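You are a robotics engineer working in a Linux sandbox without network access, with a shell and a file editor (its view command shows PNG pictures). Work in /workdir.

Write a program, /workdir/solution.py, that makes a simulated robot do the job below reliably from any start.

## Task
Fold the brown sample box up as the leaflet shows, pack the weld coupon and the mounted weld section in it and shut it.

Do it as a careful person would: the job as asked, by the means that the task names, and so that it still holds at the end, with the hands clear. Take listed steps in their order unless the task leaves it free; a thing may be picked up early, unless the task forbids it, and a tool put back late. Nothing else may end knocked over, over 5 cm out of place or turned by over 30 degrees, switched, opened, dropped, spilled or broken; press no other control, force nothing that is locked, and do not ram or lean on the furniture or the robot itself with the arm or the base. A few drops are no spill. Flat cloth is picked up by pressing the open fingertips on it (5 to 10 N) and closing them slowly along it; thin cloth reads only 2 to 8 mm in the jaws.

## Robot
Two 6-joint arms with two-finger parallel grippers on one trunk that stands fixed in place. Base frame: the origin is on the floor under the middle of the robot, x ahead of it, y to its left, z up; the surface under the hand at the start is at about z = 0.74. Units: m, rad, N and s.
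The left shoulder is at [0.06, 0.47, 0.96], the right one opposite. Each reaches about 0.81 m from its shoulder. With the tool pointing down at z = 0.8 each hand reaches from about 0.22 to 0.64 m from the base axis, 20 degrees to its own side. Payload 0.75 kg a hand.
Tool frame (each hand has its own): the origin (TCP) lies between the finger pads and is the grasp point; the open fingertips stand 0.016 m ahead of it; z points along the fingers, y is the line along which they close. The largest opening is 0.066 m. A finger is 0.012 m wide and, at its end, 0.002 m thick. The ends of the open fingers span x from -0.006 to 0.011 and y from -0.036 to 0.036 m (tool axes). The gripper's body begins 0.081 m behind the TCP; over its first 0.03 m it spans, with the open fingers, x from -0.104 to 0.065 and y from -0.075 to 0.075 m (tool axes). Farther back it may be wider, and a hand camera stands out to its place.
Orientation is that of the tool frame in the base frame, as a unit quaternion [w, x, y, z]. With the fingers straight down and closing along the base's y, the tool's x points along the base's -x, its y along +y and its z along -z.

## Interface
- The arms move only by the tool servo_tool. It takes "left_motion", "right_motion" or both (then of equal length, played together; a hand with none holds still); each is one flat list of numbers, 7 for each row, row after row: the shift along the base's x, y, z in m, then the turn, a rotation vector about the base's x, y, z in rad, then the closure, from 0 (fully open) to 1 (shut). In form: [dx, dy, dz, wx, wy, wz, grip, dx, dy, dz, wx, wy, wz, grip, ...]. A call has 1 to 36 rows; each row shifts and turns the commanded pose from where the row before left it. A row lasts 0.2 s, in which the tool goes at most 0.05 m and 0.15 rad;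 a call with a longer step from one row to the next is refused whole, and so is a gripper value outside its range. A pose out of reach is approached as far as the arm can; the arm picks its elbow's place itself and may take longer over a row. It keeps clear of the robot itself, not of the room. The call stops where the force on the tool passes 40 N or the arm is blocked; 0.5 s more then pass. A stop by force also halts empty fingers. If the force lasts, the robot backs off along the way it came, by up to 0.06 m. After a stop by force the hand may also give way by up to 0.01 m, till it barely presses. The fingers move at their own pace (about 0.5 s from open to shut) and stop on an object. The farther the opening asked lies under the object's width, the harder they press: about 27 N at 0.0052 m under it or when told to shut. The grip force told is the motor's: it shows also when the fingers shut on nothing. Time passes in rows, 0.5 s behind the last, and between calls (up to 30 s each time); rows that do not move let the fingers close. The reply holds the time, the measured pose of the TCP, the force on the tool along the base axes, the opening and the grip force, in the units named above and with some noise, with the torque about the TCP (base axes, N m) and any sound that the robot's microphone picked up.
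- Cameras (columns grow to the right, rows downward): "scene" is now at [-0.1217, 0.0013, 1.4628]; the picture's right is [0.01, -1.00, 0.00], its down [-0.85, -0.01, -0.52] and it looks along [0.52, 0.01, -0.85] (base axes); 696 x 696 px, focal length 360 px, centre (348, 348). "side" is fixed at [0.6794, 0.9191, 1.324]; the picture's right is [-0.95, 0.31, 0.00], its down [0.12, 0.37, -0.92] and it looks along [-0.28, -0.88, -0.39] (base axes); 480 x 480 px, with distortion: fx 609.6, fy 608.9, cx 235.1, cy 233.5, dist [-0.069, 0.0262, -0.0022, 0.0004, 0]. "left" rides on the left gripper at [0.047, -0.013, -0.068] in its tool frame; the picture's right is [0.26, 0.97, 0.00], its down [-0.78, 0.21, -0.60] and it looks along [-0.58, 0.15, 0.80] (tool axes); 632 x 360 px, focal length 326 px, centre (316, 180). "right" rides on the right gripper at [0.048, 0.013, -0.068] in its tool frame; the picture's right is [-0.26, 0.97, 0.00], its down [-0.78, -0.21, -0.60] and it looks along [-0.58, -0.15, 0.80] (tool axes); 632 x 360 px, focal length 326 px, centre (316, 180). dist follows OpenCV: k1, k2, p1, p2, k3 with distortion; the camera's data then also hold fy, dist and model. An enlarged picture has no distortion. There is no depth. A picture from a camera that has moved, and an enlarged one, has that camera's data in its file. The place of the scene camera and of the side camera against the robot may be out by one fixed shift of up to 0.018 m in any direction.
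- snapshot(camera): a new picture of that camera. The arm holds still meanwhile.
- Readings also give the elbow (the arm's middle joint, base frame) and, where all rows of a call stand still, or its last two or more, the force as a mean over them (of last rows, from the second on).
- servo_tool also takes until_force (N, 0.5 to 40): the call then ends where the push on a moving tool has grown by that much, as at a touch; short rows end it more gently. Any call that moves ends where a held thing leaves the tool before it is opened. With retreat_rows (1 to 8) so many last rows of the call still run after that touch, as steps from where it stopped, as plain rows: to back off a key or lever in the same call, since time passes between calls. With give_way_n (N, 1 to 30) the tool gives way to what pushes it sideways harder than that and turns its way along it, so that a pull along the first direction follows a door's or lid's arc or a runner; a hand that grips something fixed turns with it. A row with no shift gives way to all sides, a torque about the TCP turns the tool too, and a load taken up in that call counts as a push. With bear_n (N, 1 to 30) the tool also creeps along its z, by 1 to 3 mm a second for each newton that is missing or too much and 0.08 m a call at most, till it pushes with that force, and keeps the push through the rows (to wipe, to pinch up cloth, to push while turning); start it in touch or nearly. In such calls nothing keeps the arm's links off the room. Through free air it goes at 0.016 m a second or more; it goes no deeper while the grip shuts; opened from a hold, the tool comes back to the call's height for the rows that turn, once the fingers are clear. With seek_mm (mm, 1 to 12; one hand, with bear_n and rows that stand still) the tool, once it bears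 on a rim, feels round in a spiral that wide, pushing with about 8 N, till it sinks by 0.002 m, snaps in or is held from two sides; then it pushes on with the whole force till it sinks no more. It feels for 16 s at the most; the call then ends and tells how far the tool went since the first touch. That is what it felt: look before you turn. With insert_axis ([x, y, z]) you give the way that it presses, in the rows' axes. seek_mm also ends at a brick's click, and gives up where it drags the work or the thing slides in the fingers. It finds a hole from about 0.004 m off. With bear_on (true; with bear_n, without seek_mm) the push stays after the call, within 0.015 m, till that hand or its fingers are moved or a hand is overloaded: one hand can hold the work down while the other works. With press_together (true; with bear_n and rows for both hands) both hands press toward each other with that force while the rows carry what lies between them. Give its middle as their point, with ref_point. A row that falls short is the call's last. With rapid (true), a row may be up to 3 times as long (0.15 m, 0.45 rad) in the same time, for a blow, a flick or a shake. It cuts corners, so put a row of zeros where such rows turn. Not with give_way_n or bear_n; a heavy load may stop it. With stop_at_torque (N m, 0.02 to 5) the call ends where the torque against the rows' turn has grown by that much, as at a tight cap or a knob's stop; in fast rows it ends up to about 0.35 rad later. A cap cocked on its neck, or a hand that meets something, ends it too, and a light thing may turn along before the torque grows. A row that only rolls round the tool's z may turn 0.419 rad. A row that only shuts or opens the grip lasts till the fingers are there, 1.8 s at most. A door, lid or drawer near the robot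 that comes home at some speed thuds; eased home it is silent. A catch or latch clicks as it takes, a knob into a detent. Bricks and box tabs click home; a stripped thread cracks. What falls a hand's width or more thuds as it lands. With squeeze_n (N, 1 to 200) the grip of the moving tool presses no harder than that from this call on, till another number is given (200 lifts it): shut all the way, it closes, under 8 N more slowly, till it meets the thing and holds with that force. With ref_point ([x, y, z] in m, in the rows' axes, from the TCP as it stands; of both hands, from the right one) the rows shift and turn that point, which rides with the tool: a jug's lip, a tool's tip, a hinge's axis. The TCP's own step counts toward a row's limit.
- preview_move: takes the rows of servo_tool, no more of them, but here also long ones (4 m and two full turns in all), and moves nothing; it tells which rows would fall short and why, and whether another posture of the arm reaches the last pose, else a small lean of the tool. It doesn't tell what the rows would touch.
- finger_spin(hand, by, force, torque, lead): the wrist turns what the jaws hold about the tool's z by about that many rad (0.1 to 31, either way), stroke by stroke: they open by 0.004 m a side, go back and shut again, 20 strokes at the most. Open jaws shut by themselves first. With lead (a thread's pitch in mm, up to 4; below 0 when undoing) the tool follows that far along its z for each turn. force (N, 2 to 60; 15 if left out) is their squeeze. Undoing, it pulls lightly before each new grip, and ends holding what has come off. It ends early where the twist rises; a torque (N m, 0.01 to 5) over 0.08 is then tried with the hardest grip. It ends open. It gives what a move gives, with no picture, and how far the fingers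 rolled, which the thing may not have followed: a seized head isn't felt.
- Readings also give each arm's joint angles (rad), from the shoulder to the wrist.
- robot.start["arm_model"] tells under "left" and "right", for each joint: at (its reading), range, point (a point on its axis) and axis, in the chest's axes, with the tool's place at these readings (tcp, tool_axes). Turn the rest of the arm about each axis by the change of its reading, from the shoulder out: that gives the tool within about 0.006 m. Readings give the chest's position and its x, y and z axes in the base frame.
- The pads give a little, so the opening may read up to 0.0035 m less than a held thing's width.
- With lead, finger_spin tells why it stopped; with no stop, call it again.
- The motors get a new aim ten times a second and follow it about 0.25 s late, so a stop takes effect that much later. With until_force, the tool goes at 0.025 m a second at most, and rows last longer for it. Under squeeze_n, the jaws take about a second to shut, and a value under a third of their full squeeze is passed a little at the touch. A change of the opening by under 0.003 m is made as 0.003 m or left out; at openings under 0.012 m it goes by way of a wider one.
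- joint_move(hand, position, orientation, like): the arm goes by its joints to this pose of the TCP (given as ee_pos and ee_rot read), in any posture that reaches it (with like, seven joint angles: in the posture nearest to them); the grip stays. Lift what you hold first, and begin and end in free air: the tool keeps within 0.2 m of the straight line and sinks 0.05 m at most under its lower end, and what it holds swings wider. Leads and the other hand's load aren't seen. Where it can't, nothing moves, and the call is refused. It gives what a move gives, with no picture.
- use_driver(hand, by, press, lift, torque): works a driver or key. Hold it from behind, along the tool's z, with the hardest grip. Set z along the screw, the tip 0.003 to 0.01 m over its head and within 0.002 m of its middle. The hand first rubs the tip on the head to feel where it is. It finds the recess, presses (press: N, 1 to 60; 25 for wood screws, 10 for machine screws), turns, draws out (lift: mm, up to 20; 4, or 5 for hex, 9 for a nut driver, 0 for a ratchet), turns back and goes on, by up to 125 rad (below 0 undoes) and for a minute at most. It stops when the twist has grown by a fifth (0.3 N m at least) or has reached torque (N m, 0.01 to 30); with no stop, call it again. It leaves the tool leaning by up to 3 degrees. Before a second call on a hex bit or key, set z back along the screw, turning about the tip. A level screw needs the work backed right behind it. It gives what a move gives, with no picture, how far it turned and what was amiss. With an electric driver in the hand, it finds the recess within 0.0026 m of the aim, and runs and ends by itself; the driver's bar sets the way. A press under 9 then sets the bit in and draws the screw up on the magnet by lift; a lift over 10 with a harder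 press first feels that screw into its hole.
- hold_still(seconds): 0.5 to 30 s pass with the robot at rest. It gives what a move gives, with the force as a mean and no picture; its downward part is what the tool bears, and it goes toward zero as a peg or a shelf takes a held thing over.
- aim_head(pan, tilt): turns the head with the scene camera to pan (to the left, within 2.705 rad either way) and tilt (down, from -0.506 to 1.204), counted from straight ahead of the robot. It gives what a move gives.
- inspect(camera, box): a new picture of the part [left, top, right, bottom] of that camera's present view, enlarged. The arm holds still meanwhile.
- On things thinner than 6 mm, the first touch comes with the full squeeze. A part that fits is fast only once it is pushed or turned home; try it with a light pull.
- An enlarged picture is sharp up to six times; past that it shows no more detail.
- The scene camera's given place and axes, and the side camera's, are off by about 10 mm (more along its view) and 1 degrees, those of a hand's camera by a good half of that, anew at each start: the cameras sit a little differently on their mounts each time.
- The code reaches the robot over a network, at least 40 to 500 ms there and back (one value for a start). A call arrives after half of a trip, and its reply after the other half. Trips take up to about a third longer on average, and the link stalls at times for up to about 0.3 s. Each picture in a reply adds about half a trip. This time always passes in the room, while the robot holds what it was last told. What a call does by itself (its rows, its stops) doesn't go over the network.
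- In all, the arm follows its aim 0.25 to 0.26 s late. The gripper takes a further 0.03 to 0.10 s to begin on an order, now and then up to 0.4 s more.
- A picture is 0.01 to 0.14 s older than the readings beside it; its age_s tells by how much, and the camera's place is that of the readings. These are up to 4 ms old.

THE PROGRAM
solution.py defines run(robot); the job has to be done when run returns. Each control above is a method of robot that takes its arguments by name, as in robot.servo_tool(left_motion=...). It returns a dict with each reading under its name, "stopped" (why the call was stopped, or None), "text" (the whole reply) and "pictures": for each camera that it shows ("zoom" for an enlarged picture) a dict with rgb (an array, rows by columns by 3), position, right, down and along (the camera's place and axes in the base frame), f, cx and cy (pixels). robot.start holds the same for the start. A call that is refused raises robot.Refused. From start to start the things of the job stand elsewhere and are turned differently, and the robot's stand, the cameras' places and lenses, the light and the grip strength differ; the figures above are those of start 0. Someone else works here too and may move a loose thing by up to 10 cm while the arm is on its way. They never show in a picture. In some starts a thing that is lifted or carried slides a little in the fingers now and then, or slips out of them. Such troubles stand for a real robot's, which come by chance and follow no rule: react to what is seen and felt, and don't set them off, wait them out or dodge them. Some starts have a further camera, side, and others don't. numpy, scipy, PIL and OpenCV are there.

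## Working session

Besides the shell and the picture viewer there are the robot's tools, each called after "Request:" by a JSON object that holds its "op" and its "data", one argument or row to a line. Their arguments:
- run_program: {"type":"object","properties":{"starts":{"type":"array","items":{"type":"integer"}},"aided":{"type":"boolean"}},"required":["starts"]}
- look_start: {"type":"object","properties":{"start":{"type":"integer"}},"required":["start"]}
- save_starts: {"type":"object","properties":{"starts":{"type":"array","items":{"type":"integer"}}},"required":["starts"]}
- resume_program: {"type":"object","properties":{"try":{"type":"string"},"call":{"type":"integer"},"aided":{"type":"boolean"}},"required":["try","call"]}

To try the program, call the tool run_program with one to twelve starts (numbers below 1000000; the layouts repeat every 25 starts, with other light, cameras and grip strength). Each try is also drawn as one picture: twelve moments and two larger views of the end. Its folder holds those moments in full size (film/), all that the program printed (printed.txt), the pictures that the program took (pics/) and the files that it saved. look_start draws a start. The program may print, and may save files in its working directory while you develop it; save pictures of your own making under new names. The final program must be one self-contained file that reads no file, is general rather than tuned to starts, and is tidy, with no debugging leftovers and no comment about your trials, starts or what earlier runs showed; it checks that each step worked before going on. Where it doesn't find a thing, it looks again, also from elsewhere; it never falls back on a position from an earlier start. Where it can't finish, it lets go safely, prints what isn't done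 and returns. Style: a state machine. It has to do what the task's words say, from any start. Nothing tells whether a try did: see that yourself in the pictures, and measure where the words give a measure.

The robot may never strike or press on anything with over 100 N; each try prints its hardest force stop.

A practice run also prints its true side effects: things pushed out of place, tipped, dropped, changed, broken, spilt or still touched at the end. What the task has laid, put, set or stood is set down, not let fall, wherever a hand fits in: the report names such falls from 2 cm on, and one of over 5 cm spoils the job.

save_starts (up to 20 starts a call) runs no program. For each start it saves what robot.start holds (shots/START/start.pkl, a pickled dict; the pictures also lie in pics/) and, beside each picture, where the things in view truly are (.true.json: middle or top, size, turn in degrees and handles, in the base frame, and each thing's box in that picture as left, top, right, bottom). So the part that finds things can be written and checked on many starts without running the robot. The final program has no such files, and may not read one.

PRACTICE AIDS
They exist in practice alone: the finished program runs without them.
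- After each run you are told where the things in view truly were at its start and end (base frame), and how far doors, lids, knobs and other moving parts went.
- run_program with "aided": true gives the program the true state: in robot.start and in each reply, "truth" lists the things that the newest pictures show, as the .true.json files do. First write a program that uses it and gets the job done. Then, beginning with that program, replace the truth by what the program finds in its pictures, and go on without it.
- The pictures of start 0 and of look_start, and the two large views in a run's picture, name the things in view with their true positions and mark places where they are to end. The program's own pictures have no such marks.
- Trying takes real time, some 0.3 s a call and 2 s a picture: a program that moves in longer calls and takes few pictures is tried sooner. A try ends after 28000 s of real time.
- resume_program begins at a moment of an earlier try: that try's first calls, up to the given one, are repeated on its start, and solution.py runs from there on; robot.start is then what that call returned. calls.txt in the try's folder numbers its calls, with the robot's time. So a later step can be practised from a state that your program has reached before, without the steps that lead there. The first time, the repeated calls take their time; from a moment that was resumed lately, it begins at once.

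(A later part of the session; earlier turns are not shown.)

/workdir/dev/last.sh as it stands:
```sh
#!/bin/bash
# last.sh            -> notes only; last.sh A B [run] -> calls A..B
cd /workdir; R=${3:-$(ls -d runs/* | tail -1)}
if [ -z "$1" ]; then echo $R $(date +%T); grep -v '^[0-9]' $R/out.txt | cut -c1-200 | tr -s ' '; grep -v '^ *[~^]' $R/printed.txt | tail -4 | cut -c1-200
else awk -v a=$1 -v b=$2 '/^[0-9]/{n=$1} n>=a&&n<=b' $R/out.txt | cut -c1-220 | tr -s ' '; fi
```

```bash
/workdir/dev/last.sh;  /workdir/dev/last.sh 12 26
```

```text
runs/030_start10 02:05:39
 look 3 lid=20.7 iw=1.3 wt=1.3 fw=42.8 Rfe=88.5 Lfe=88.8 Rs=82 Ls=88 Lbe=-21 box=(359,-4,-167.0,0)
 do 3 RollFront 0.3 l dir0 tilt0 q[-48 21 114 0 45 119] | r dir-90 tilt30 q[43 42 92 45 38 -4] |
 look 27 lid=24.3 iw=35.7 wt=56.2 fw=51.6 Ls=89.5 box=(370,-17,-167.0,0)
12 perform l[2 -61 67] e[2 7 0] F[0 -5 6] w48 | r[-2 49 6] e[-2 -1 -1] F[1 4 28] iw=15.6 wt=44.4 fw=90.8 Rfe=95.7 Lfe=96.7 
13 perform l[3 -63 45] e[3 -2 -7] F[0 2 9] w48 | r[-2 49 6] e[-2 -1 -1] F[-2 0 27] iw=17.1 wt=92.4 fw=84.6 Rfe=89.3 Lfe=89.3 Rs=89.8 Ls=89.8 
14 perform l[3 -64 41] e[3 -3 -5] F[-2 8 8] w49 | r[-2 49 6] e[-2 -1 -1] F[0 -3 26] iw=30.5 wt=89.1 
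15 let_go r[0 50 28] e[2 1 3] F[-4 -2 -4] iw=35.6 fw=85.8 box=(361,-1,-168.0,0) 
16 perform l[0 -49 34] e[0 -4 3] F[1 -3 0] w28 lid=22.7 iw=32.4 wt=97.1 fw=90.5 Rfe=92.0 box=(365,-3,-167.0,0) stopped in row 7 (left hand): the held thing left the tool; the commanded pose is now the measured one
17 perform l[0 -47 34] e[0 -3 4] F[-2 3 -1] w27 | r[-3 47 35] e[-1 -2 9] F[1 0 -2] Rfe=91.1 box=(365,-4,-167.0,0) 
18 perform l[-1 -48 34] e[-1 7 13] F[2 -3 1] w15 iw=59.2 Rfe=89.8 box=(367,-10,-167.0,0) stopped in row 4 (left hand): the held thing left the tool; the commanded pose is now the measured one
19 perform l[-1 -49 38] e[-1 5 16] F[2 -6 0] w14 | r[-5 46 36] e[-3 -3 10] F[-5 -3 -2] iw=64.4 wt=95.2 fw=88.7 box=(367,-9,-167.0,1) 
20 perform l[-1 -49 38] e[-1 5 17] F[2 -5 2] w14 
21 perform box=(367,-10,-167.0,1) 
22 perform l[-1 -49 39] e[-1 6 17] F[0 0 2] w26 iw=49.3 wt=83.3 fw=86.8 Rs=88.8 box=(367,-8,-168.0,0) 
23 let_go l[-3 -43 68] e[-2 6 10] F[0 1 -3] w26 iw=43.3 wt=70.6 fw=80.9 Rfe=88.7 Rs=87.6 box=(369,-11,-167.0,6) 
24 leave l[-3 -43 130] e[-2 5 10] F[1 1 -3] w26 | r[-6 46 129] e[-5 -3 9] F[0 0 -5] lid=24.3 iw=35.7 wt=56.2 fw=51.6 Rs=82.3 box=(370,-17,-167.0,0) 
25 travel l[-18 -451 284] e[-2 5 10] F[-4 2 2] w26 | r[178 382 284] e[-5 -3 10] F[-4 0 1] 
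26 home l[-18 -451 283] e[-2 4 9] F[-1 0 2] w26 | r[178 383 283] e[-5 -2 9] F[0 0 1] 
 look 27 lid=24.3 iw=35.7 wt=56.2 fw=51.6 Ls=89.5 box=(370,-17,-167.0,0)
```

```bash
cd /workdir; ls; ls dev; wc -l dev/*.py
```

```text
__pycache__
dev
pics
runs
shots
solution.py
start0
a_geo.py
b_arm.py
base.py
c_plan.py
d_ops.py
dbg.py
e13.py
fake.py
fk.sh
kin.py
last.sh
mk.sh
mont.py
old
scan.py
tools.py
top.py
x_common.py
  290 dev/a_geo.py
  161 dev/b_arm.py
  116 dev/base.py
  202 dev/c_plan.py
  382 dev/d_ops.py
   65 dev/dbg.py
   17 dev/e13.py
   31 dev/fake.py
   47 dev/kin.py
   12 dev/mont.py
   31 dev/scan.py
   14 dev/tools.py
   12 dev/top.py
   37 dev/x_common.py
 1417 total
```

```bash
cd /workdir/dev; cat a_geo.py
```

```text
import re
from itertools import product

import cv2
import numpy as np
from scipy.spatial import ConvexHull
from scipy.spatial.transform import Rotation

MM = 1e-3
TABLE = 0.74
UP = np.array([0.0, 0.0, 1.0])
HANDS = ("left", "right")
rad, deg = np.radians, np.degrees


# ---------------------------------------------------------------- geometry

def unit(v):
    v = np.asarray(v, float)
    return v / np.linalg.norm(v, axis=-1, keepdims=True)


def rot(v):
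    return Rotation.from_rotvec(np.array(v, float)).as_matrix()


def rotvec(R):
    return Rotation.from_matrix(np.array(R)).as_rotvec()


def turn(axis, angle):
    """Rotation matrices about the x (0), y (1) or z (2) axis, for one angle or many."""
    c, s = np.cos(angle), np.sin(angle)
    i, j = (axis + 1) % 3, (axis + 2) % 3
    R = np.zeros(np.shape(angle) + (3, 3))
    R[..., axis, axis] = 1
    R[..., i, i], R[..., j, j], R[..., j, i], R[..., i, j] = c, c, s, -s
    return R


def frame(z, y):
    """Tool orientation with the fingers along z, closing as nearly as may be along y."""
    z = unit(z)
    y = unit(y - z * np.sum(y * z, -1, keepdims=True))
    return np.stack([np.cross(y, z), y, z], -1)


def wrap(angle):
    return (angle + np.pi) % (2 * np.pi) - np.pi


def other(hand):
    return HANDS[hand == "left"]


def outline_points(corners, step):
    corners = np.asarray(corners, float)
    return np.vstack([np.linspace(a, b, max(1, int(np.ceil(np.linalg.norm(b - a) / step))), endpoint=False)
                      for a, b in zip(corners, np.roll(corners, -1, 0))])


class Solid:
    """A convex body: tells how far points lie outside it, and has points of its own."""

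    def __init__(self, corners, step=0.015):
        corners = np.asarray(corners, float)
        hull = ConvexHull(corners)
        self.planes = np.unique(hull.equations.round(5), axis=0)
        edges = {tuple(sorted((t[i], t[i - 1]))) for t in hull.simplices for i in range(3)}
        self.points = np.unique(np.vstack([outline_points(corners[list(e)], step) for e in edges]).round(5), axis=0)
        self.corners = corners

    @classmethod
    def block(cls, xs, ys, zs, step=0.015):
        return cls([(x * MM, y * MM, z * MM) for x in xs for y in ys for z in zs], step)

    def distance(self, points):
        return (points @ self.planes[:, :3].T + self.planes[:, 3]).max(-1)

    def facing(self, point):
        """Directions in which it may be parted from something about this point, and how far it reaches in each."""
        normals = self.planes[self.planes[:, :3] @ point + self.planes[:, 3] > -0.25, :3]
        normals = normals[normals[:, 2] > -0.5]
        between = [a * k + b * (1 - k) for i, a in enumerate(normals) for b in normals[:i] if a @ b > -0.5 for k in (0.25, 0.5, 0.75)]
        directions = unit([*normals, *between])
        return directions, (self.corners @ directions.T).max(0)


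# ---------------------------------------------------------------- the arms' shape

SHOULDER = {"left": np.array([0.06, 0.47, 0.96]), "right": np.array([0.06, -0.47, 0.96])}
UPPER_ARM, FOREARM, HAND_LENGTH, ELBOW_SET = np.hypot(0.06, 0.3), 0.3, 0.1997, np.arctan2(0.06, 0.3)
OPENING, TIP = 0.066, np.array([0.0025, 0.0, 0.016])
PLATFORM = Solid.block((-200, 185), (-620, 620), (770, 835), 1)
PALM = [Solid.block((-37, 37), (-75, 75), (-108, -81)), Solid.block((-32, 32), (-28, 28), (-215, -108), 0.025),
        Solid.block((-104, -37), (-25, 25), (-155, -95), 0.025), Solid.block((37, 66), (-28, 28), (-100, -66), 0.025)]
PALM_POINTS = np.vstack([part.points for part in PALM])
PALM_CORNERS = np.vstack([part.corners for part in PALM])
FINGER = {side: Solid([((2.5 + k * half) * MM, side * y * MM, z * MM) for k in (-1, 1)
                       for z, half, ys in ((16, 5, (0, 2)), (-37, 22, (4, 24)), (-59, 29, (6, 26)), (-81, 29, (6, 26)))
                       for y in ys], 0.006) for side in (-1, 1)}


def fingertip(side, grip):
    """The inner edge of one fingertip (side -1 or 1), or the middle between both (0), in the tool's frame."""
    return TIP + [0, side * OPENING / 2 * (1 - grip), 0]


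def finger_points(side, grip):
    return FINGER[side].points + fingertip(side, grip) - TIP


def hand_points(grip):
    return np.vstack([PALM_POINTS, finger_points(-1, grip), finger_points(1, grip)])


def hand_corners(grip):
    return np.vstack([PALM_CORNERS, *(FINGER[side].corners + fingertip(side, grip) - TIP for side in (-1, 1))])


def finger_gap(side, grip, points):
    return FINGER[side].distance(points - fingertip(side, grip) + TIP).min(initial=1)


def palm_gap(points):
    return min(part.distance(points).min(initial=1) for part in PALM)


def hand_gap(grip, points):
    """How near these points, given in the tool's frame, come to the hand."""
    return min(palm_gap(points), finger_gap(-1, grip, points), finger_gap(1, grip, points))


def forward(hand, q):
    """TCP, orientation, and the six joints' axes and places."""
    waist = turn(2, q[0])
    elbow = SHOULDER[hand] + waist @ turn(1, q[1] + ELBOW_SET)[:, 2] * UPPER_ARM
    fore = waist @ turn(1, q[1] + q[2])
    wrist = elbow + fore[:, 2] * FOREARM
    rolled = fore @ turn(2, q[3])
    R = rolled @ turn(1, q[4]) @ turn(2, q[5])
    axes = np.array([UP, waist[:, 1], waist[:, 1], fore[:, 2], rolled[:, 1], R[:, 2]])
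    places = np.array([SHOULDER[hand], SHOULDER[hand], elbow, wrist, wrist, wrist])
    return wrist + R[:, 2] * HAND_LENGTH, R, axes, places


def inverse(hand, p, R):
    """Joint angles for one TCP pose or many; an arm that falls short comes out stretched."""
    w = p - R[..., 2] * HAND_LENGTH - SHOULDER[hand]
    c = np.clip((np.sum(w * w, -1) - UPPER_ARM ** 2 - FOREARM ** 2) / (2 * UPPER_ARM * FOREARM), -1, 1)
    bend = np.arccos(c)
    waist = np.arctan2(w[..., 1], w[..., 0])
    lean = (np.arctan2(np.hypot(w[..., 0], w[..., 1]), w[..., 2])
            - np.arctan2(FOREARM * np.sin(bend), UPPER_ARM + FOREARM * c))
    M = np.swapaxes(turn(2, waist) @ turn(1, lean + bend), -1, -2) @ R
    return np.stack([waist, lean - ELBOW_SET, bend + ELBOW_SET, np.arctan2(M[..., 1, 2], M[..., 0, 2]),
                     np.arccos(np.clip(M[..., 2, 2], -1, 1)), np.arctan2(M[..., 2, 1], -M[..., 2, 0])], -1)


def jacobian(hand, q, point):
    _, _, axes, places = forward(hand, q)
    return np.vstack([np.cross(axes, point - places).T, axes.T])


def strain(q):
    """Cost of a posture: grows toward a stretched elbow, a straight wrist and the joints' ends."""
    bend, roll, pitch, spin = deg(q[..., 2] - ELBOW_SET), abs(deg(q[..., 3])), deg(q[..., 4]), abs(deg(q[..., 5]))
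    cost = 0
    for value, easy, limit in ((deg(q[..., 1]), 58, 66), (bend, 40, 14), (pitch, 26, 8), (pitch, 105, 122),
                               (roll, 120, 166), (spin, 135, 168)):
        x = np.maximum(0, (value - easy) / (limit - easy))
        cost = cost + np.where(x > 1, np.inf, 2 * x ** 2)
    return cost


# ---------------------------------------------------------------- the box's shape

CARD, FLEX = 0.0028, 7.0


class Panel:
    """One panel of the flat blank, in mm about the floor's middle, with y toward the lid."""

    def __init__(self, parent, out, hinge, corners):
        self.parent, self.out = parent, np.array([*out, 0.0])
        self.axis = np.cross(self.out, UP)
        self.corners = np.array([(x, y, 0.0) for x, y in corners]) * MM
        self.hinge = self.out * hinge * MM
        self.hinge = self.hinge + self.axis * np.mean(self.corners @ self.axis)
        self.length = np.max((self.corners - self.hinge) @ self.out)
        self.width = np.ptp(self.corners @ self.axis)
        self.solid = Solid(np.vstack([self.corners + UP * CARD / 2, self.corners - UP * CARD / 2]), 1)
        middle = self.corners.mean(0)
        self.points = np.vstack([outline_points(middle + (self.corners - middle) * k, step)
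                                 for k, step in ((1, 0.007), (0.65, 0.014), (0.3, 0.014))])

    def at(self, out, along=0.0, up=0.0):
        return self.hinge + self.out * out + self.axis * along + UP * up


def make_panels():
    def mirrored(half):
        return half + [(-x, y) for x, y in reversed(half)]

    panels = {
        "floor": Panel(None, (0, 1), 0, mirrored([(91.5, -81.5), (91.5, 81.5)])),
        "front wall": Panel("floor", (0, -1), 81.5, mirrored([(93, -129.6), (93, -81.5)])),
        "wall top": Panel("front wall", (0, -1), 129.6, mirrored([(89, -136.3), (89, -129.6)])),
        "inner wall": Panel("wall top", (0, -1), 136.3, mirrored(
            [(33.5, -181.2), (33.5, -184.4), (69, -184.4), (69, -181.2), (86.4, -181.2), (89, -136.3)])),
        "back wall": Panel("floor", (0, 1), 81.5, mirrored([(91.5, 81.5), (91.5, 129.7)])),
        "lid": Panel("back wall", (0, 1), 129.7, mirrored([(87.5, 129.7), (87.5, 282.6)])),
        "flap": Panel("lid", (0, 1), 282.6, mirrored([(81.9, 282.6), (70.5, 322.5)]))}
    for name, s in (("right", 1), ("left", -1)):
        def add(part, parent, out, hinge, corners):
            panels[f"{name} {part}"] = Panel(parent, out, hinge, [(s * x, y) for x, y in corners][::s])

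        add("side", "floor", (s, 0), 91.5, [(91.5, -78.5), (139.8, -78.5), (139.8, 78.5), (91.5, 78.5)])
        add("front ear", f"{name} side", (0, -1), 78.3,
            [(95, -137.3), (128.2, -137.3), (137.8, -117.5), (137.8, -78.3), (95, -78.3)])
        add("back ear", f"{name} side", (0, 1), 78.3,
            [(95, 78.3), (137.8, 78.3), (137.8, 113.6), (127.7, 133.4), (95, 133.4)])
        add("wing", "lid", (s, 0), 87, [(87, 135.7), (94.7, 137.4), (103.5, 142.7), (111.2, 152.3), (118.8, 164.6),
                                        (126.9, 179.5), (126.9, 260.5), (87, 275.5)])
    return panels


PANELS = make_panels()


class Box:
    """The box's shape with each crease folded by so many degrees, in a frame that stands under the floor's middle."""

    def __init__(self, angles=None, R=np.eye(3), p=UP * (TABLE + CARD / 2)):
        self.angles = {**{name: 0.0 for name in PANELS if name != "floor"}, **(angles or {})}
        self.frames = {"floor": (R, p)}

    def folded(self, angles):
        return Box({**self.angles, **angles}, *self.frames["floor"])

    def rocked(self, angle):
        """The box as it is with the raised lid pressed down by this angle: the crease gives, then the tray rises."""
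        give = min(angle, FLEX)
        back, pivot = turn(0, -rad(angle - give)), self.point("lid", PANELS["lid"].hinge)
        R, p = self.frames["floor"]
        return Box({**self.angles, "lid": self.angles["lid"] - give}, back @ R, pivot + back @ (p - pivot))

    def frame(self, name):
        if name not in self.frames:
            panel = PANELS[name]
            R, p = self.frame(panel.parent)
            fold = rot(panel.axis * rad(self.angles[name]))
            self.frames[name] = R @ fold, p + R @ (panel.hinge - fold @ panel.hinge)
        return self.frames[name]

    def point(self, name, flat_point):
        R, p = self.frame(name)
        return flat_point @ R.T + p

    def cloud(self, names=PANELS):
        return np.vstack([self.point(name, PANELS[name].points) for name in names])


def spot(x, y, z=2.8):
    """A place in the box's frame, in mm and with z counted from the table."""
    return np.array([x, y, z]) * MM + UP * TABLE


def flat(x, y, z=1.4):
    """A place on the blank, in mm and with z counted from the middle of the card."""
    return np.array([x, y, z]) * MM


class Place:
    """Where something stands on the table."""

    def __init__(self, x=0.0, y=0.0, yaw=0.0):
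        self.p, self.yaw, self.R = np.array([x, y, 0.0]), yaw, turn(2, yaw)

    def world(self, points):
        return points @ self.R.T + self.p

    def local(self, points):
        return (points - self.p) @ self.R

    def toward(self, goal, share):
        return Place(*(self.p + (goal.p - self.p) * share)[:2], self.yaw + wrap(goal.yaw - self.yaw) * share)

    def apart(self, goal):
        return np.linalg.norm(goal.p - self.p) + 0.15 * abs(wrap(goal.yaw - self.yaw))
```

```bash
cd /workdir/dev; cat b_arm.py; cat c_plan.py
```

```text
# ---------------------------------------------------------------- driving the soft arms

STIFFNESS = np.array([65.0, 250.0, 200.0, 60.0, 100.0, 8.0])
SAG = np.array([0.0, 2.07, 1.8, 10.5, 3.5, 0.0]) * 1e-3
STICTION = np.array([1.5, 4.7, 6.3, 2.5, 2.4, 1.9]) * 1e-3
LOAD_STICTION = np.array([0.0, 0.96, 0.0, 0.0, 0.0, 0.0]) * 1e-3


def weight_torque(hand, q):
    _, R, axes, places = forward(hand, q)
    elbow, wrist = places[2], places[3]
    links = ((0.3 * SHOULDER[hand] + 0.7 * elbow, 0.9, 2), ((elbow + wrist) / 2, 1.2, 3), (wrist + R[:, 2] * 0.09, 0.9, 6))
    return sum(np.sum(axes * np.cross(centre - places, -UP * 9.81 * mass), 1) * (np.arange(6) < joints)
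               for centre, mass, joints in links)


def joint_steps(corners):
    return np.vstack([np.linspace(a, b, int(np.abs((b - a) / [0.06, 0.07, 0.1, 0.13, 0.13, 0.13]).max()) + 2)[1:]
                      for a, b in zip(corners, corners[1:])])


class Trouble(Exception):
    """A move that cannot be made, or did not go as it should."""


class Arm:
    """One arm. Goals are for a point on the tool, in the work's frame; the command leads them by what friction and load take."""

    def __init__(self, hand, reply):
        self.hand, self.point, self.work, self.offset = hand, TIP, Place(), np.zeros(3)
        self.read(reply)
        self.grip = float(np.clip(1 - self.width / OPENING, 0, 1))
        self.lag, self.bias = np.zeros(6), np.zeros(6)
        self.restart()

    def read(self, reply):
        w, x, y, z = reply[self.hand + "_ee_rot"]
        self.p, self.R = np.array(reply[self.hand + "_ee_pos"]), Rotation.from_quat([x, y, z, w]).as_matrix()
        self.q = inverse(self.hand, self.p, self.R)
        self.force, self.width = np.array(reply[self.hand + "_force"]), reply[self.hand + "_gripper_width"]

    def restart(self):
        self.command = self.goal = (self.p, self.R)
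        self.push, self.bias = np.zeros(3), np.zeros(6)

    @property
    def tip(self):
        return self.work.local(self.p + self.R @ self.point + self.offset)

    @property
    def aim(self):
        return self.work.local(self.goal[0] + self.goal[1] @ self.point + self.offset)

    @property
    def error(self):
        return self.tip - self.aim

    def register(self):
        """In free air, takes what is left of the error as a mistake about the pose that the robot was commanded to."""
        self.command = (self.command[0] + self.p - self.goal[0], self.command[1] @ self.goal[1].T @ self.R)
        self.goal = (self.p, self.R)

    def anchor(self, mask=np.eye(3)):
        """Takes the place where the tool has been stopped as its goal."""
        self.goal = (self.goal[0] + self.work.R @ mask @ self.error, self.goal[1])

    def correct(self, gain=0.9, mask=np.eye(3)):
        twist = rotvec(self.goal[1] @ self.R.T) * gain
        self.bias = self.bias + np.r_[-gain * self.work.R @ mask @ self.error - np.cross(twist, self.R @ self.point), twist]

    def joint_way(self, goals, grip):
        """Waypoints that carry the arm through these joint angles, along straight lines in joint space."""
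        poses = [forward(self.hand, q)[:2] for q in joint_steps([inverse(self.hand, *self.goal), *goals])]
        return [dict(to=self.work.local(p + R @ self.point + self.offset), R=self.work.R.T @ R, grip=grip, step=0.05)
                for p, R in poses]

    def rows(self, way):
        """Rows for a list of waypoints (to, R, grip, push, and step or rows to pace them), each with its waypoint's number."""
        rows = []
        q = inverse(self.hand, *self.goal)
        for number, w in enumerate(way):
            R, push, grip = self.goal[1], self.push, self.grip
            start = self.goal[0] + R @ self.point
            shift = self.work.R @ (w["to"] - self.aim) if "to" in w else np.zeros(3)
            swing = rotvec(self.work.R @ w["R"] @ R.T) if "R" in w else np.zeros(3)
            n = int(max(w.get("rows", 1), np.ceil(np.linalg.norm(shift) / w.get("step", 0.04) - 1e-6),
                        np.ceil(np.linalg.norm(swing) / 0.13 - 1e-6)))
            for k in np.arange(1, n + 1) / n:
                tip, Rk = start + shift * k, rot(swing * k) @ R
                self.goal = (tip - Rk @ self.point, Rk)
                self.push = push + (w.get("push", push) - push) * k
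                self.grip = grip + (w.get("grip", grip) - grip) * k
                before, q = q, inverse(self.hand, *self.goal)
                self.lag = np.clip(self.lag + (q - before) / 0.003, -1, 1)
                if "heading" in w:
                    motion = np.linalg.pinv(jacobian(self.hand, q, tip), 0.01) @ np.r_[self.work.R @ w["heading"], 0, 0, 0]
                    self.lag = np.clip(motion * 2, -1, 1)
                weight = weight_torque(self.hand, q)
                lead = ((STICTION + LOAD_STICTION * abs(weight)) * self.lag - SAG * weight
                        + jacobian(self.hand, q, tip)[:3].T @ self.work.R @ self.push / STIFFNESS)
                lead = self.bias + jacobian(self.hand, q, self.goal[0]) @ lead
                command = (self.goal[0] + lead[:3], rot(lead[3:]) @ Rk)
                d, r = command[0] - self.command[0], rotvec(command[1] @ self.command[1].T)
                parts = int(max(1, np.ceil(np.linalg.norm(d) / 0.0495), np.ceil(np.linalg.norm(r) / 0.149)))
                rows += [[*d / parts, *r / parts, float(np.clip(self.grip, 0, 1)), number]] * parts
                self.command = command
        return rows


class Body:
    """Both arms, and the calls that move them."""

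    def __init__(self, robot):
        self.robot = robot
        self.arms = {hand: Arm(hand, robot.start) for hand in HANDS}
        self.sounds = ""

    def move(self, ways, holding=False, retries=4, **options):
        """Plays the hands' waypoints together. Card that merely brushes both fingers and then leaves them does not end the move."""
        rows = {hand: self.arms[hand].rows(way) for hand, way in ways.items()}
        count = max(map(len, rows.values())) + 1
        for hand in rows:
            rows[hand] += [[0.0] * 6 + rows[hand][-1][6:]] * (count - len(rows[hand]))
        for first in range(0, count, 36):
            reply = self.robot.servo_tool(**{hand + "_motion": [float(x) for row in r[first:first + 36] for x in row[:7]]
                                             for hand, r in rows.items()}, **options)
            self.update(reply, ways)
            if not reply["stopped"]:
                continue
            row = re.search(r"row (\d+)", reply["stopped"])
            if holding or not retries or not row or "left the tool" not in reply["stopped"]:
                for arm in self.arms.values():
                    arm.restart()
                raise Trouble(reply["stopped"])
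            rest = {hand: [{}] for hand in HANDS}
            for hand, arm in self.arms.items():
                arm.command = (arm.p, arm.R)
                if hand in ways:
                    last = dict(to=arm.aim, R=arm.work.R.T @ arm.goal[1], grip=arm.grip)
                    *_, arm.grip, number = rows[hand][min(first + int(row[1]), count) - 1]
                    arm.goal, rest[hand] = (arm.p, arm.R), ways[hand][number:] + [last]
            return self.move(rest, holding, retries - 1, **options)

    def update(self, reply, hands=()):
        for arm in self.arms.values():
            arm.read(reply)
        self.sounds += reply["text"]

    def settle(self, *hands, within=0.001, tries=3):
        for _ in range(tries):
            astray = [hand for hand in hands if np.linalg.norm(self.arms[hand].error) > within]
            if not astray:
                return
            for hand in astray:
                self.arms[hand].correct()
            self.move({hand: [{}] for hand in astray})

    def wait(self, seconds):
        self.update(self.robot.hold_still(seconds=seconds))


# ---------------------------------------------------------------- choosing how to hold the hands

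HOVER, WORST = 0.10, 8.0
HOME = {hand: inverse(hand, np.array([0.27, s * 0.42, 1.03]), frame(-UP, np.array([s * 0.2, 1.0, 0.0])))
        for hand, s in (("left", 1), ("right", -1))}


def tool_directions(tilts, step=15):
    return np.array([[np.sin(t) * np.cos(a), np.sin(t) * np.sin(a), -np.cos(t)]
                     for t in rad(tilts) for a in rad(np.arange(0, 360 if t else 1, step))])


AROUND = np.array([[np.cos(e) * np.cos(a), np.cos(e) * np.sin(a), np.sin(e)]
                   for e in rad(np.arange(-48, 49, 12)) for a in rad(np.arange(0, 360, 12))])


def any_roll(directions, step=30):
    return np.array([frame(z, np.array([0.0, 1.0, 0.0])) @ turn(2, a)
                     for z in directions for a in rad(np.arange(0, 360, step))])


def overhang(R, side, grip):
    """How far the lowest corner of a fingertip lies under its inner edge."""
    corners = np.vstack([FINGER[s].corners - TIP for s in ((side,) if side else (-1, 1))])
    return -(corners @ R[2]).min()


def crowding(gap, wanted):
    return np.where(gap < 0, np.inf, 4 * np.maximum(0, 1 - gap / wanted) ** 2)


def forearm(hand, q):
    return np.linspace(*forward(hand, q)[3][2:4], 6)


class Room:
    """The table's edges, each an outward normal and an offset, and the things that stand around."""

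    def __init__(self, edges=((0, 0, -1),), things=()):
        self.edges, self.things = np.array(edges, float), [PLATFORM, *things]

    def inside(self, points):
        """How far these points lie within the table's edges."""
        return -(points[..., :2] @ self.edges[:, :2].T + self.edges[:, 2]).max(-1)

    def gap(self, points):
        return min(thing.distance(points).min() for thing in self.things)


class Stroke:
    """One way for a hand to do a piece of work: a path for one fingertip or for the middle between both (side 0).

    The orientation and the grip are given once, or for each step of the path.
    """

    def __init__(self, R, side, grip, path, cost=0.0, **details):
        self.turns, self.grips = np.reshape(R, (-1, 3, 3)), np.atleast_1d(grip)
        self.R, self.side, self.grip, self.path, self.cost = self.turns[0], side, self.grips[0], np.array(path), cost
        self.point = fingertip(side, self.grip)
        self.tcps = self.path - (self.turns @ np.array([fingertip(side, g) for g in self.grips])[..., None])[..., 0]
        self.__dict__.update(details)


class Choices:
    """The strokes that one hand may choose from. For each step of their paths, `boxes` has the box as it will then be."""

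    def __init__(self, strokes, boxes, touched):
        self.strokes = list(strokes)
        self.paths = np.array([k.path for k in self.strokes])
        steps = np.r_[np.arange(len(boxes)), 0, -1]
        self.tcps = np.array([k.tcps[steps] for k in self.strokes])
        self.tcps[:, -2:] += UP * HOVER
        self.R, self.grips = np.array([k.turns for k in self.strokes]), self.strokes[0].grips
        if self.R.shape[1] > 1:
            self.R, self.grips = self.R[:, steps], np.resize(self.grips, len(boxes))[steps]
        self.corners = (np.array([hand_corners(g) for g in self.grips]) @ np.swapaxes(self.R, -1, -2)).astype(np.float32)
        low = (self.corners[:, :, :len(PALM_CORNERS), 2].min(2) + self.tcps[..., 2]).min(1) - TABLE
        self.cost = np.array([k.cost for k in self.strokes]) + crowding(low - 0.004, 0.02)
        self.clouds = [(box.cloud(), box.cloud([n for n in PANELS if n not in touched])) for box in boxes]
        self.checked = np.zeros(len(self.strokes), bool)

    def extent(self, directions, steps, which=slice(None)):
        """How far the hand reaches in each direction during these steps."""
        directions = directions.T.astype(np.float32)
        return ((self.corners[which] @ directions).max(2) + self.tcps[which].astype(np.float32) @ directions)[:, steps].max(1)

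    def check_box(self, i):
        """Adds the cost of coming near the box, on the way down, at work and on the way up, and returns it."""
        k, palm, finger = self.strokes[i], np.inf, np.inf
        for j, up in [(j, 0) for j in range(len(k.path))] + [(j, up) for j in (0, -1) for up in (0.3, 0.7)]:
            R, grip = k.turns[j % len(k.turns)], k.grips[j % len(k.grips)]
            whole, rest = ((cloud - k.tcps[j] - UP * HOVER * up) @ R for cloud in self.clouds[j])
            whole, rest = (cloud[(abs(cloud - [-0.02, 0, -0.07]) < [0.11, 0.1, 0.1]).all(1)] for cloud in (whole, rest))
            palm = min(palm, palm_gap(whole))
            finger = min(finger, *(finger_gap(side, grip, rest if k.side in (0, side) else whole) for side in (-1, 1)))
        extra = crowding(palm - 0.003, 0.02) + crowding(finger - 0.002, 0.008)
        self.cost[i] += extra
        self.checked[i] = True
        return extra

    def costs(self, hand, places, room):
        """The cost of each stroke with the box at each of these places in turn, and the joint angles along it."""
        cost = self.cost.copy()
        tcps = np.stack([place.world(self.tcps) for place in places], 1)
        R = np.array([place.R for place in places])[:, None] @ self.R[:, None]
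        wrists = tcps - R[..., 2] * HAND_LENGTH - SHOULDER[hand]
        cost[np.sum(wrists * wrists, -1).max((1, 2)) > (UPPER_ARM + FOREARM) ** 2] = np.inf
        near = cost < WORST
        q = np.zeros(tcps.shape[:3] + (6,))
        q[near] = inverse(hand, tcps[near], R[near])
        strains = strain(q[near]).max(1)
        cost[near] += np.maximum(strains[:, :-2].max(1), 0.3 * strains[:, -2:].max(1))
        chain = q[:, :, np.r_[-2, np.arange(q.shape[2] - 2), -1]]
        for axis in (1, 2):
            cost[abs(np.diff(chain, axis=axis)).max((1, 2, 3), initial=0) > 1.3] = np.inf
        near, gap = cost < WORST, np.inf
        paths = self.paths[near]
        for place in places:
            gap = np.minimum(gap, np.where(paths[..., 2] < TABLE + 0.012, room.inside(place.world(paths)) - 0.01, 1).min(1))
            for thing in room.things:
                directions, extent = thing.facing(place.p + UP * (TABLE + 0.1))
                apart = place.p @ directions.T - extent - self.extent(-directions @ place.R, slice(None), near)
                gap = np.minimum(gap, apart.max(1))
        cost[near] += crowding(gap - 0.006, 0.025)
        return cost, q


class Plan:
    def __init__(self, cost=np.inf, hand=None, worker=None, holder=None):
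        self.cost, self.hand, self.worker, self.holder = cost, hand, worker, holder
        self.strokes = {hand: worker, other(hand): holder} if holder else {hand: worker}


class Job:
    """A piece of work for a working hand and a holding hand, planned in the box's frame.

    Each of the phases names the steps of the worker's and of the holder's path that take place at the same time.
    """

    def __init__(self, workers, holders=None, phases=((slice(None), slice(None)),)):
        self.workers, self.holders = workers, holders
        gaps = np.full((len(workers.strokes), 1), np.inf)
        for steps, held in phases if holders else ():
            reach = holders.extent(-AROUND, held)
            gaps = np.minimum(gaps, [-(reach + row).min(1) for row in workers.extent(AROUND, steps)])
        self.together = crowding(gaps - 0.008, 0.025).astype(np.float32)
        cloud = np.vstack([whole for choices in (workers, holders) if choices for whole, _ in choices.clouds])
        self.sweep = cloud[np.unique((cloud / 0.012).round(), axis=0, return_index=True)[1]]

    def standing(self, room, place):
        """The cost of the box itself standing here."""
        return crowding(room.gap(place.world(self.sweep)) - 0.002, 0.012) + crowding(room.inside(place.p) - 0.03, 0.05)

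    def plan(self, room, *places, limit=WORST):
        """The best pair of strokes; the cost is infinite where there is none under the limit."""
        best, standing = Plan(), max(self.standing(room, place) for place in places)
        for hand in HANDS if standing < limit else ():
            work, joints = self.workers.costs(hand, places, room)
            work += standing
            if work.min() >= limit:
                continue
            hold, held = np.zeros(1), np.broadcast_to(HOME[other(hand)], (1, 1, 3, 6))
            if self.holders:
                hold, held = self.holders.costs(other(hand), places, room)
            rows, columns = np.flatnonzero(work < limit - hold.min()), np.flatnonzero(hold < limit - work.min())
            total = self.together[np.ix_(rows, columns)] + work[rows, None] + hold[columns]
            while total.size and total.min() < limit:
                row, column = np.unravel_index(total.argmin(), total.shape)
                i, j = rows[row], columns[column]
                if not self.workers.checked[i]:
                    total[row] += self.workers.check_box(i)
                elif self.holders and not self.holders.checked[j]:
                    total[:, column] += self.holders.check_box(j)
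                elif arms_clear({hand: joints[i], other(hand): held[j]}, room):
                    limit = total[row, column]
                    best = Plan(limit, hand, self.workers.strokes[i], self.holders and self.holders.strokes[j])
                else:
                    total[row, column] = np.inf
        return best

    def best_place(self, room, choices):
        """Of these places, each with a cost of its own, the one where the job goes best even if the box ends up a little off."""
        best = (WORST, None)
        for place, extra in sorted(choices, key=lambda choice: choice[1]):
            if extra >= best[0]:
                break
            cost = self.plan(room, place, limit=best[0] - extra).cost
            for shift in ((0.01, 0, 0.04), (-0.01, 0, -0.04), (0, 0.012, -0.04), (0, -0.012, 0.04)):
                if cost + extra < best[0]:
                    off = Place(*(np.r_[place.p[:2], place.yaw] + shift))
                    cost = max(cost, self.plan(room, off, limit=best[0] - extra).cost)
            if cost + extra < best[0]:
                best = (cost + extra, place)
        return best


def arms_clear(joints, room):
    """Whether the forearms keep off each other and off the things around."""
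    left, right = (np.vstack([forearm(hand, q) for q in joints[hand][[0, -1], [0, -3]]]) for hand in HANDS)
    return np.linalg.norm(left[:, None] - right, axis=-1).min() > 0.11 and room.gap(np.vstack([left, right])) > 0.05
```

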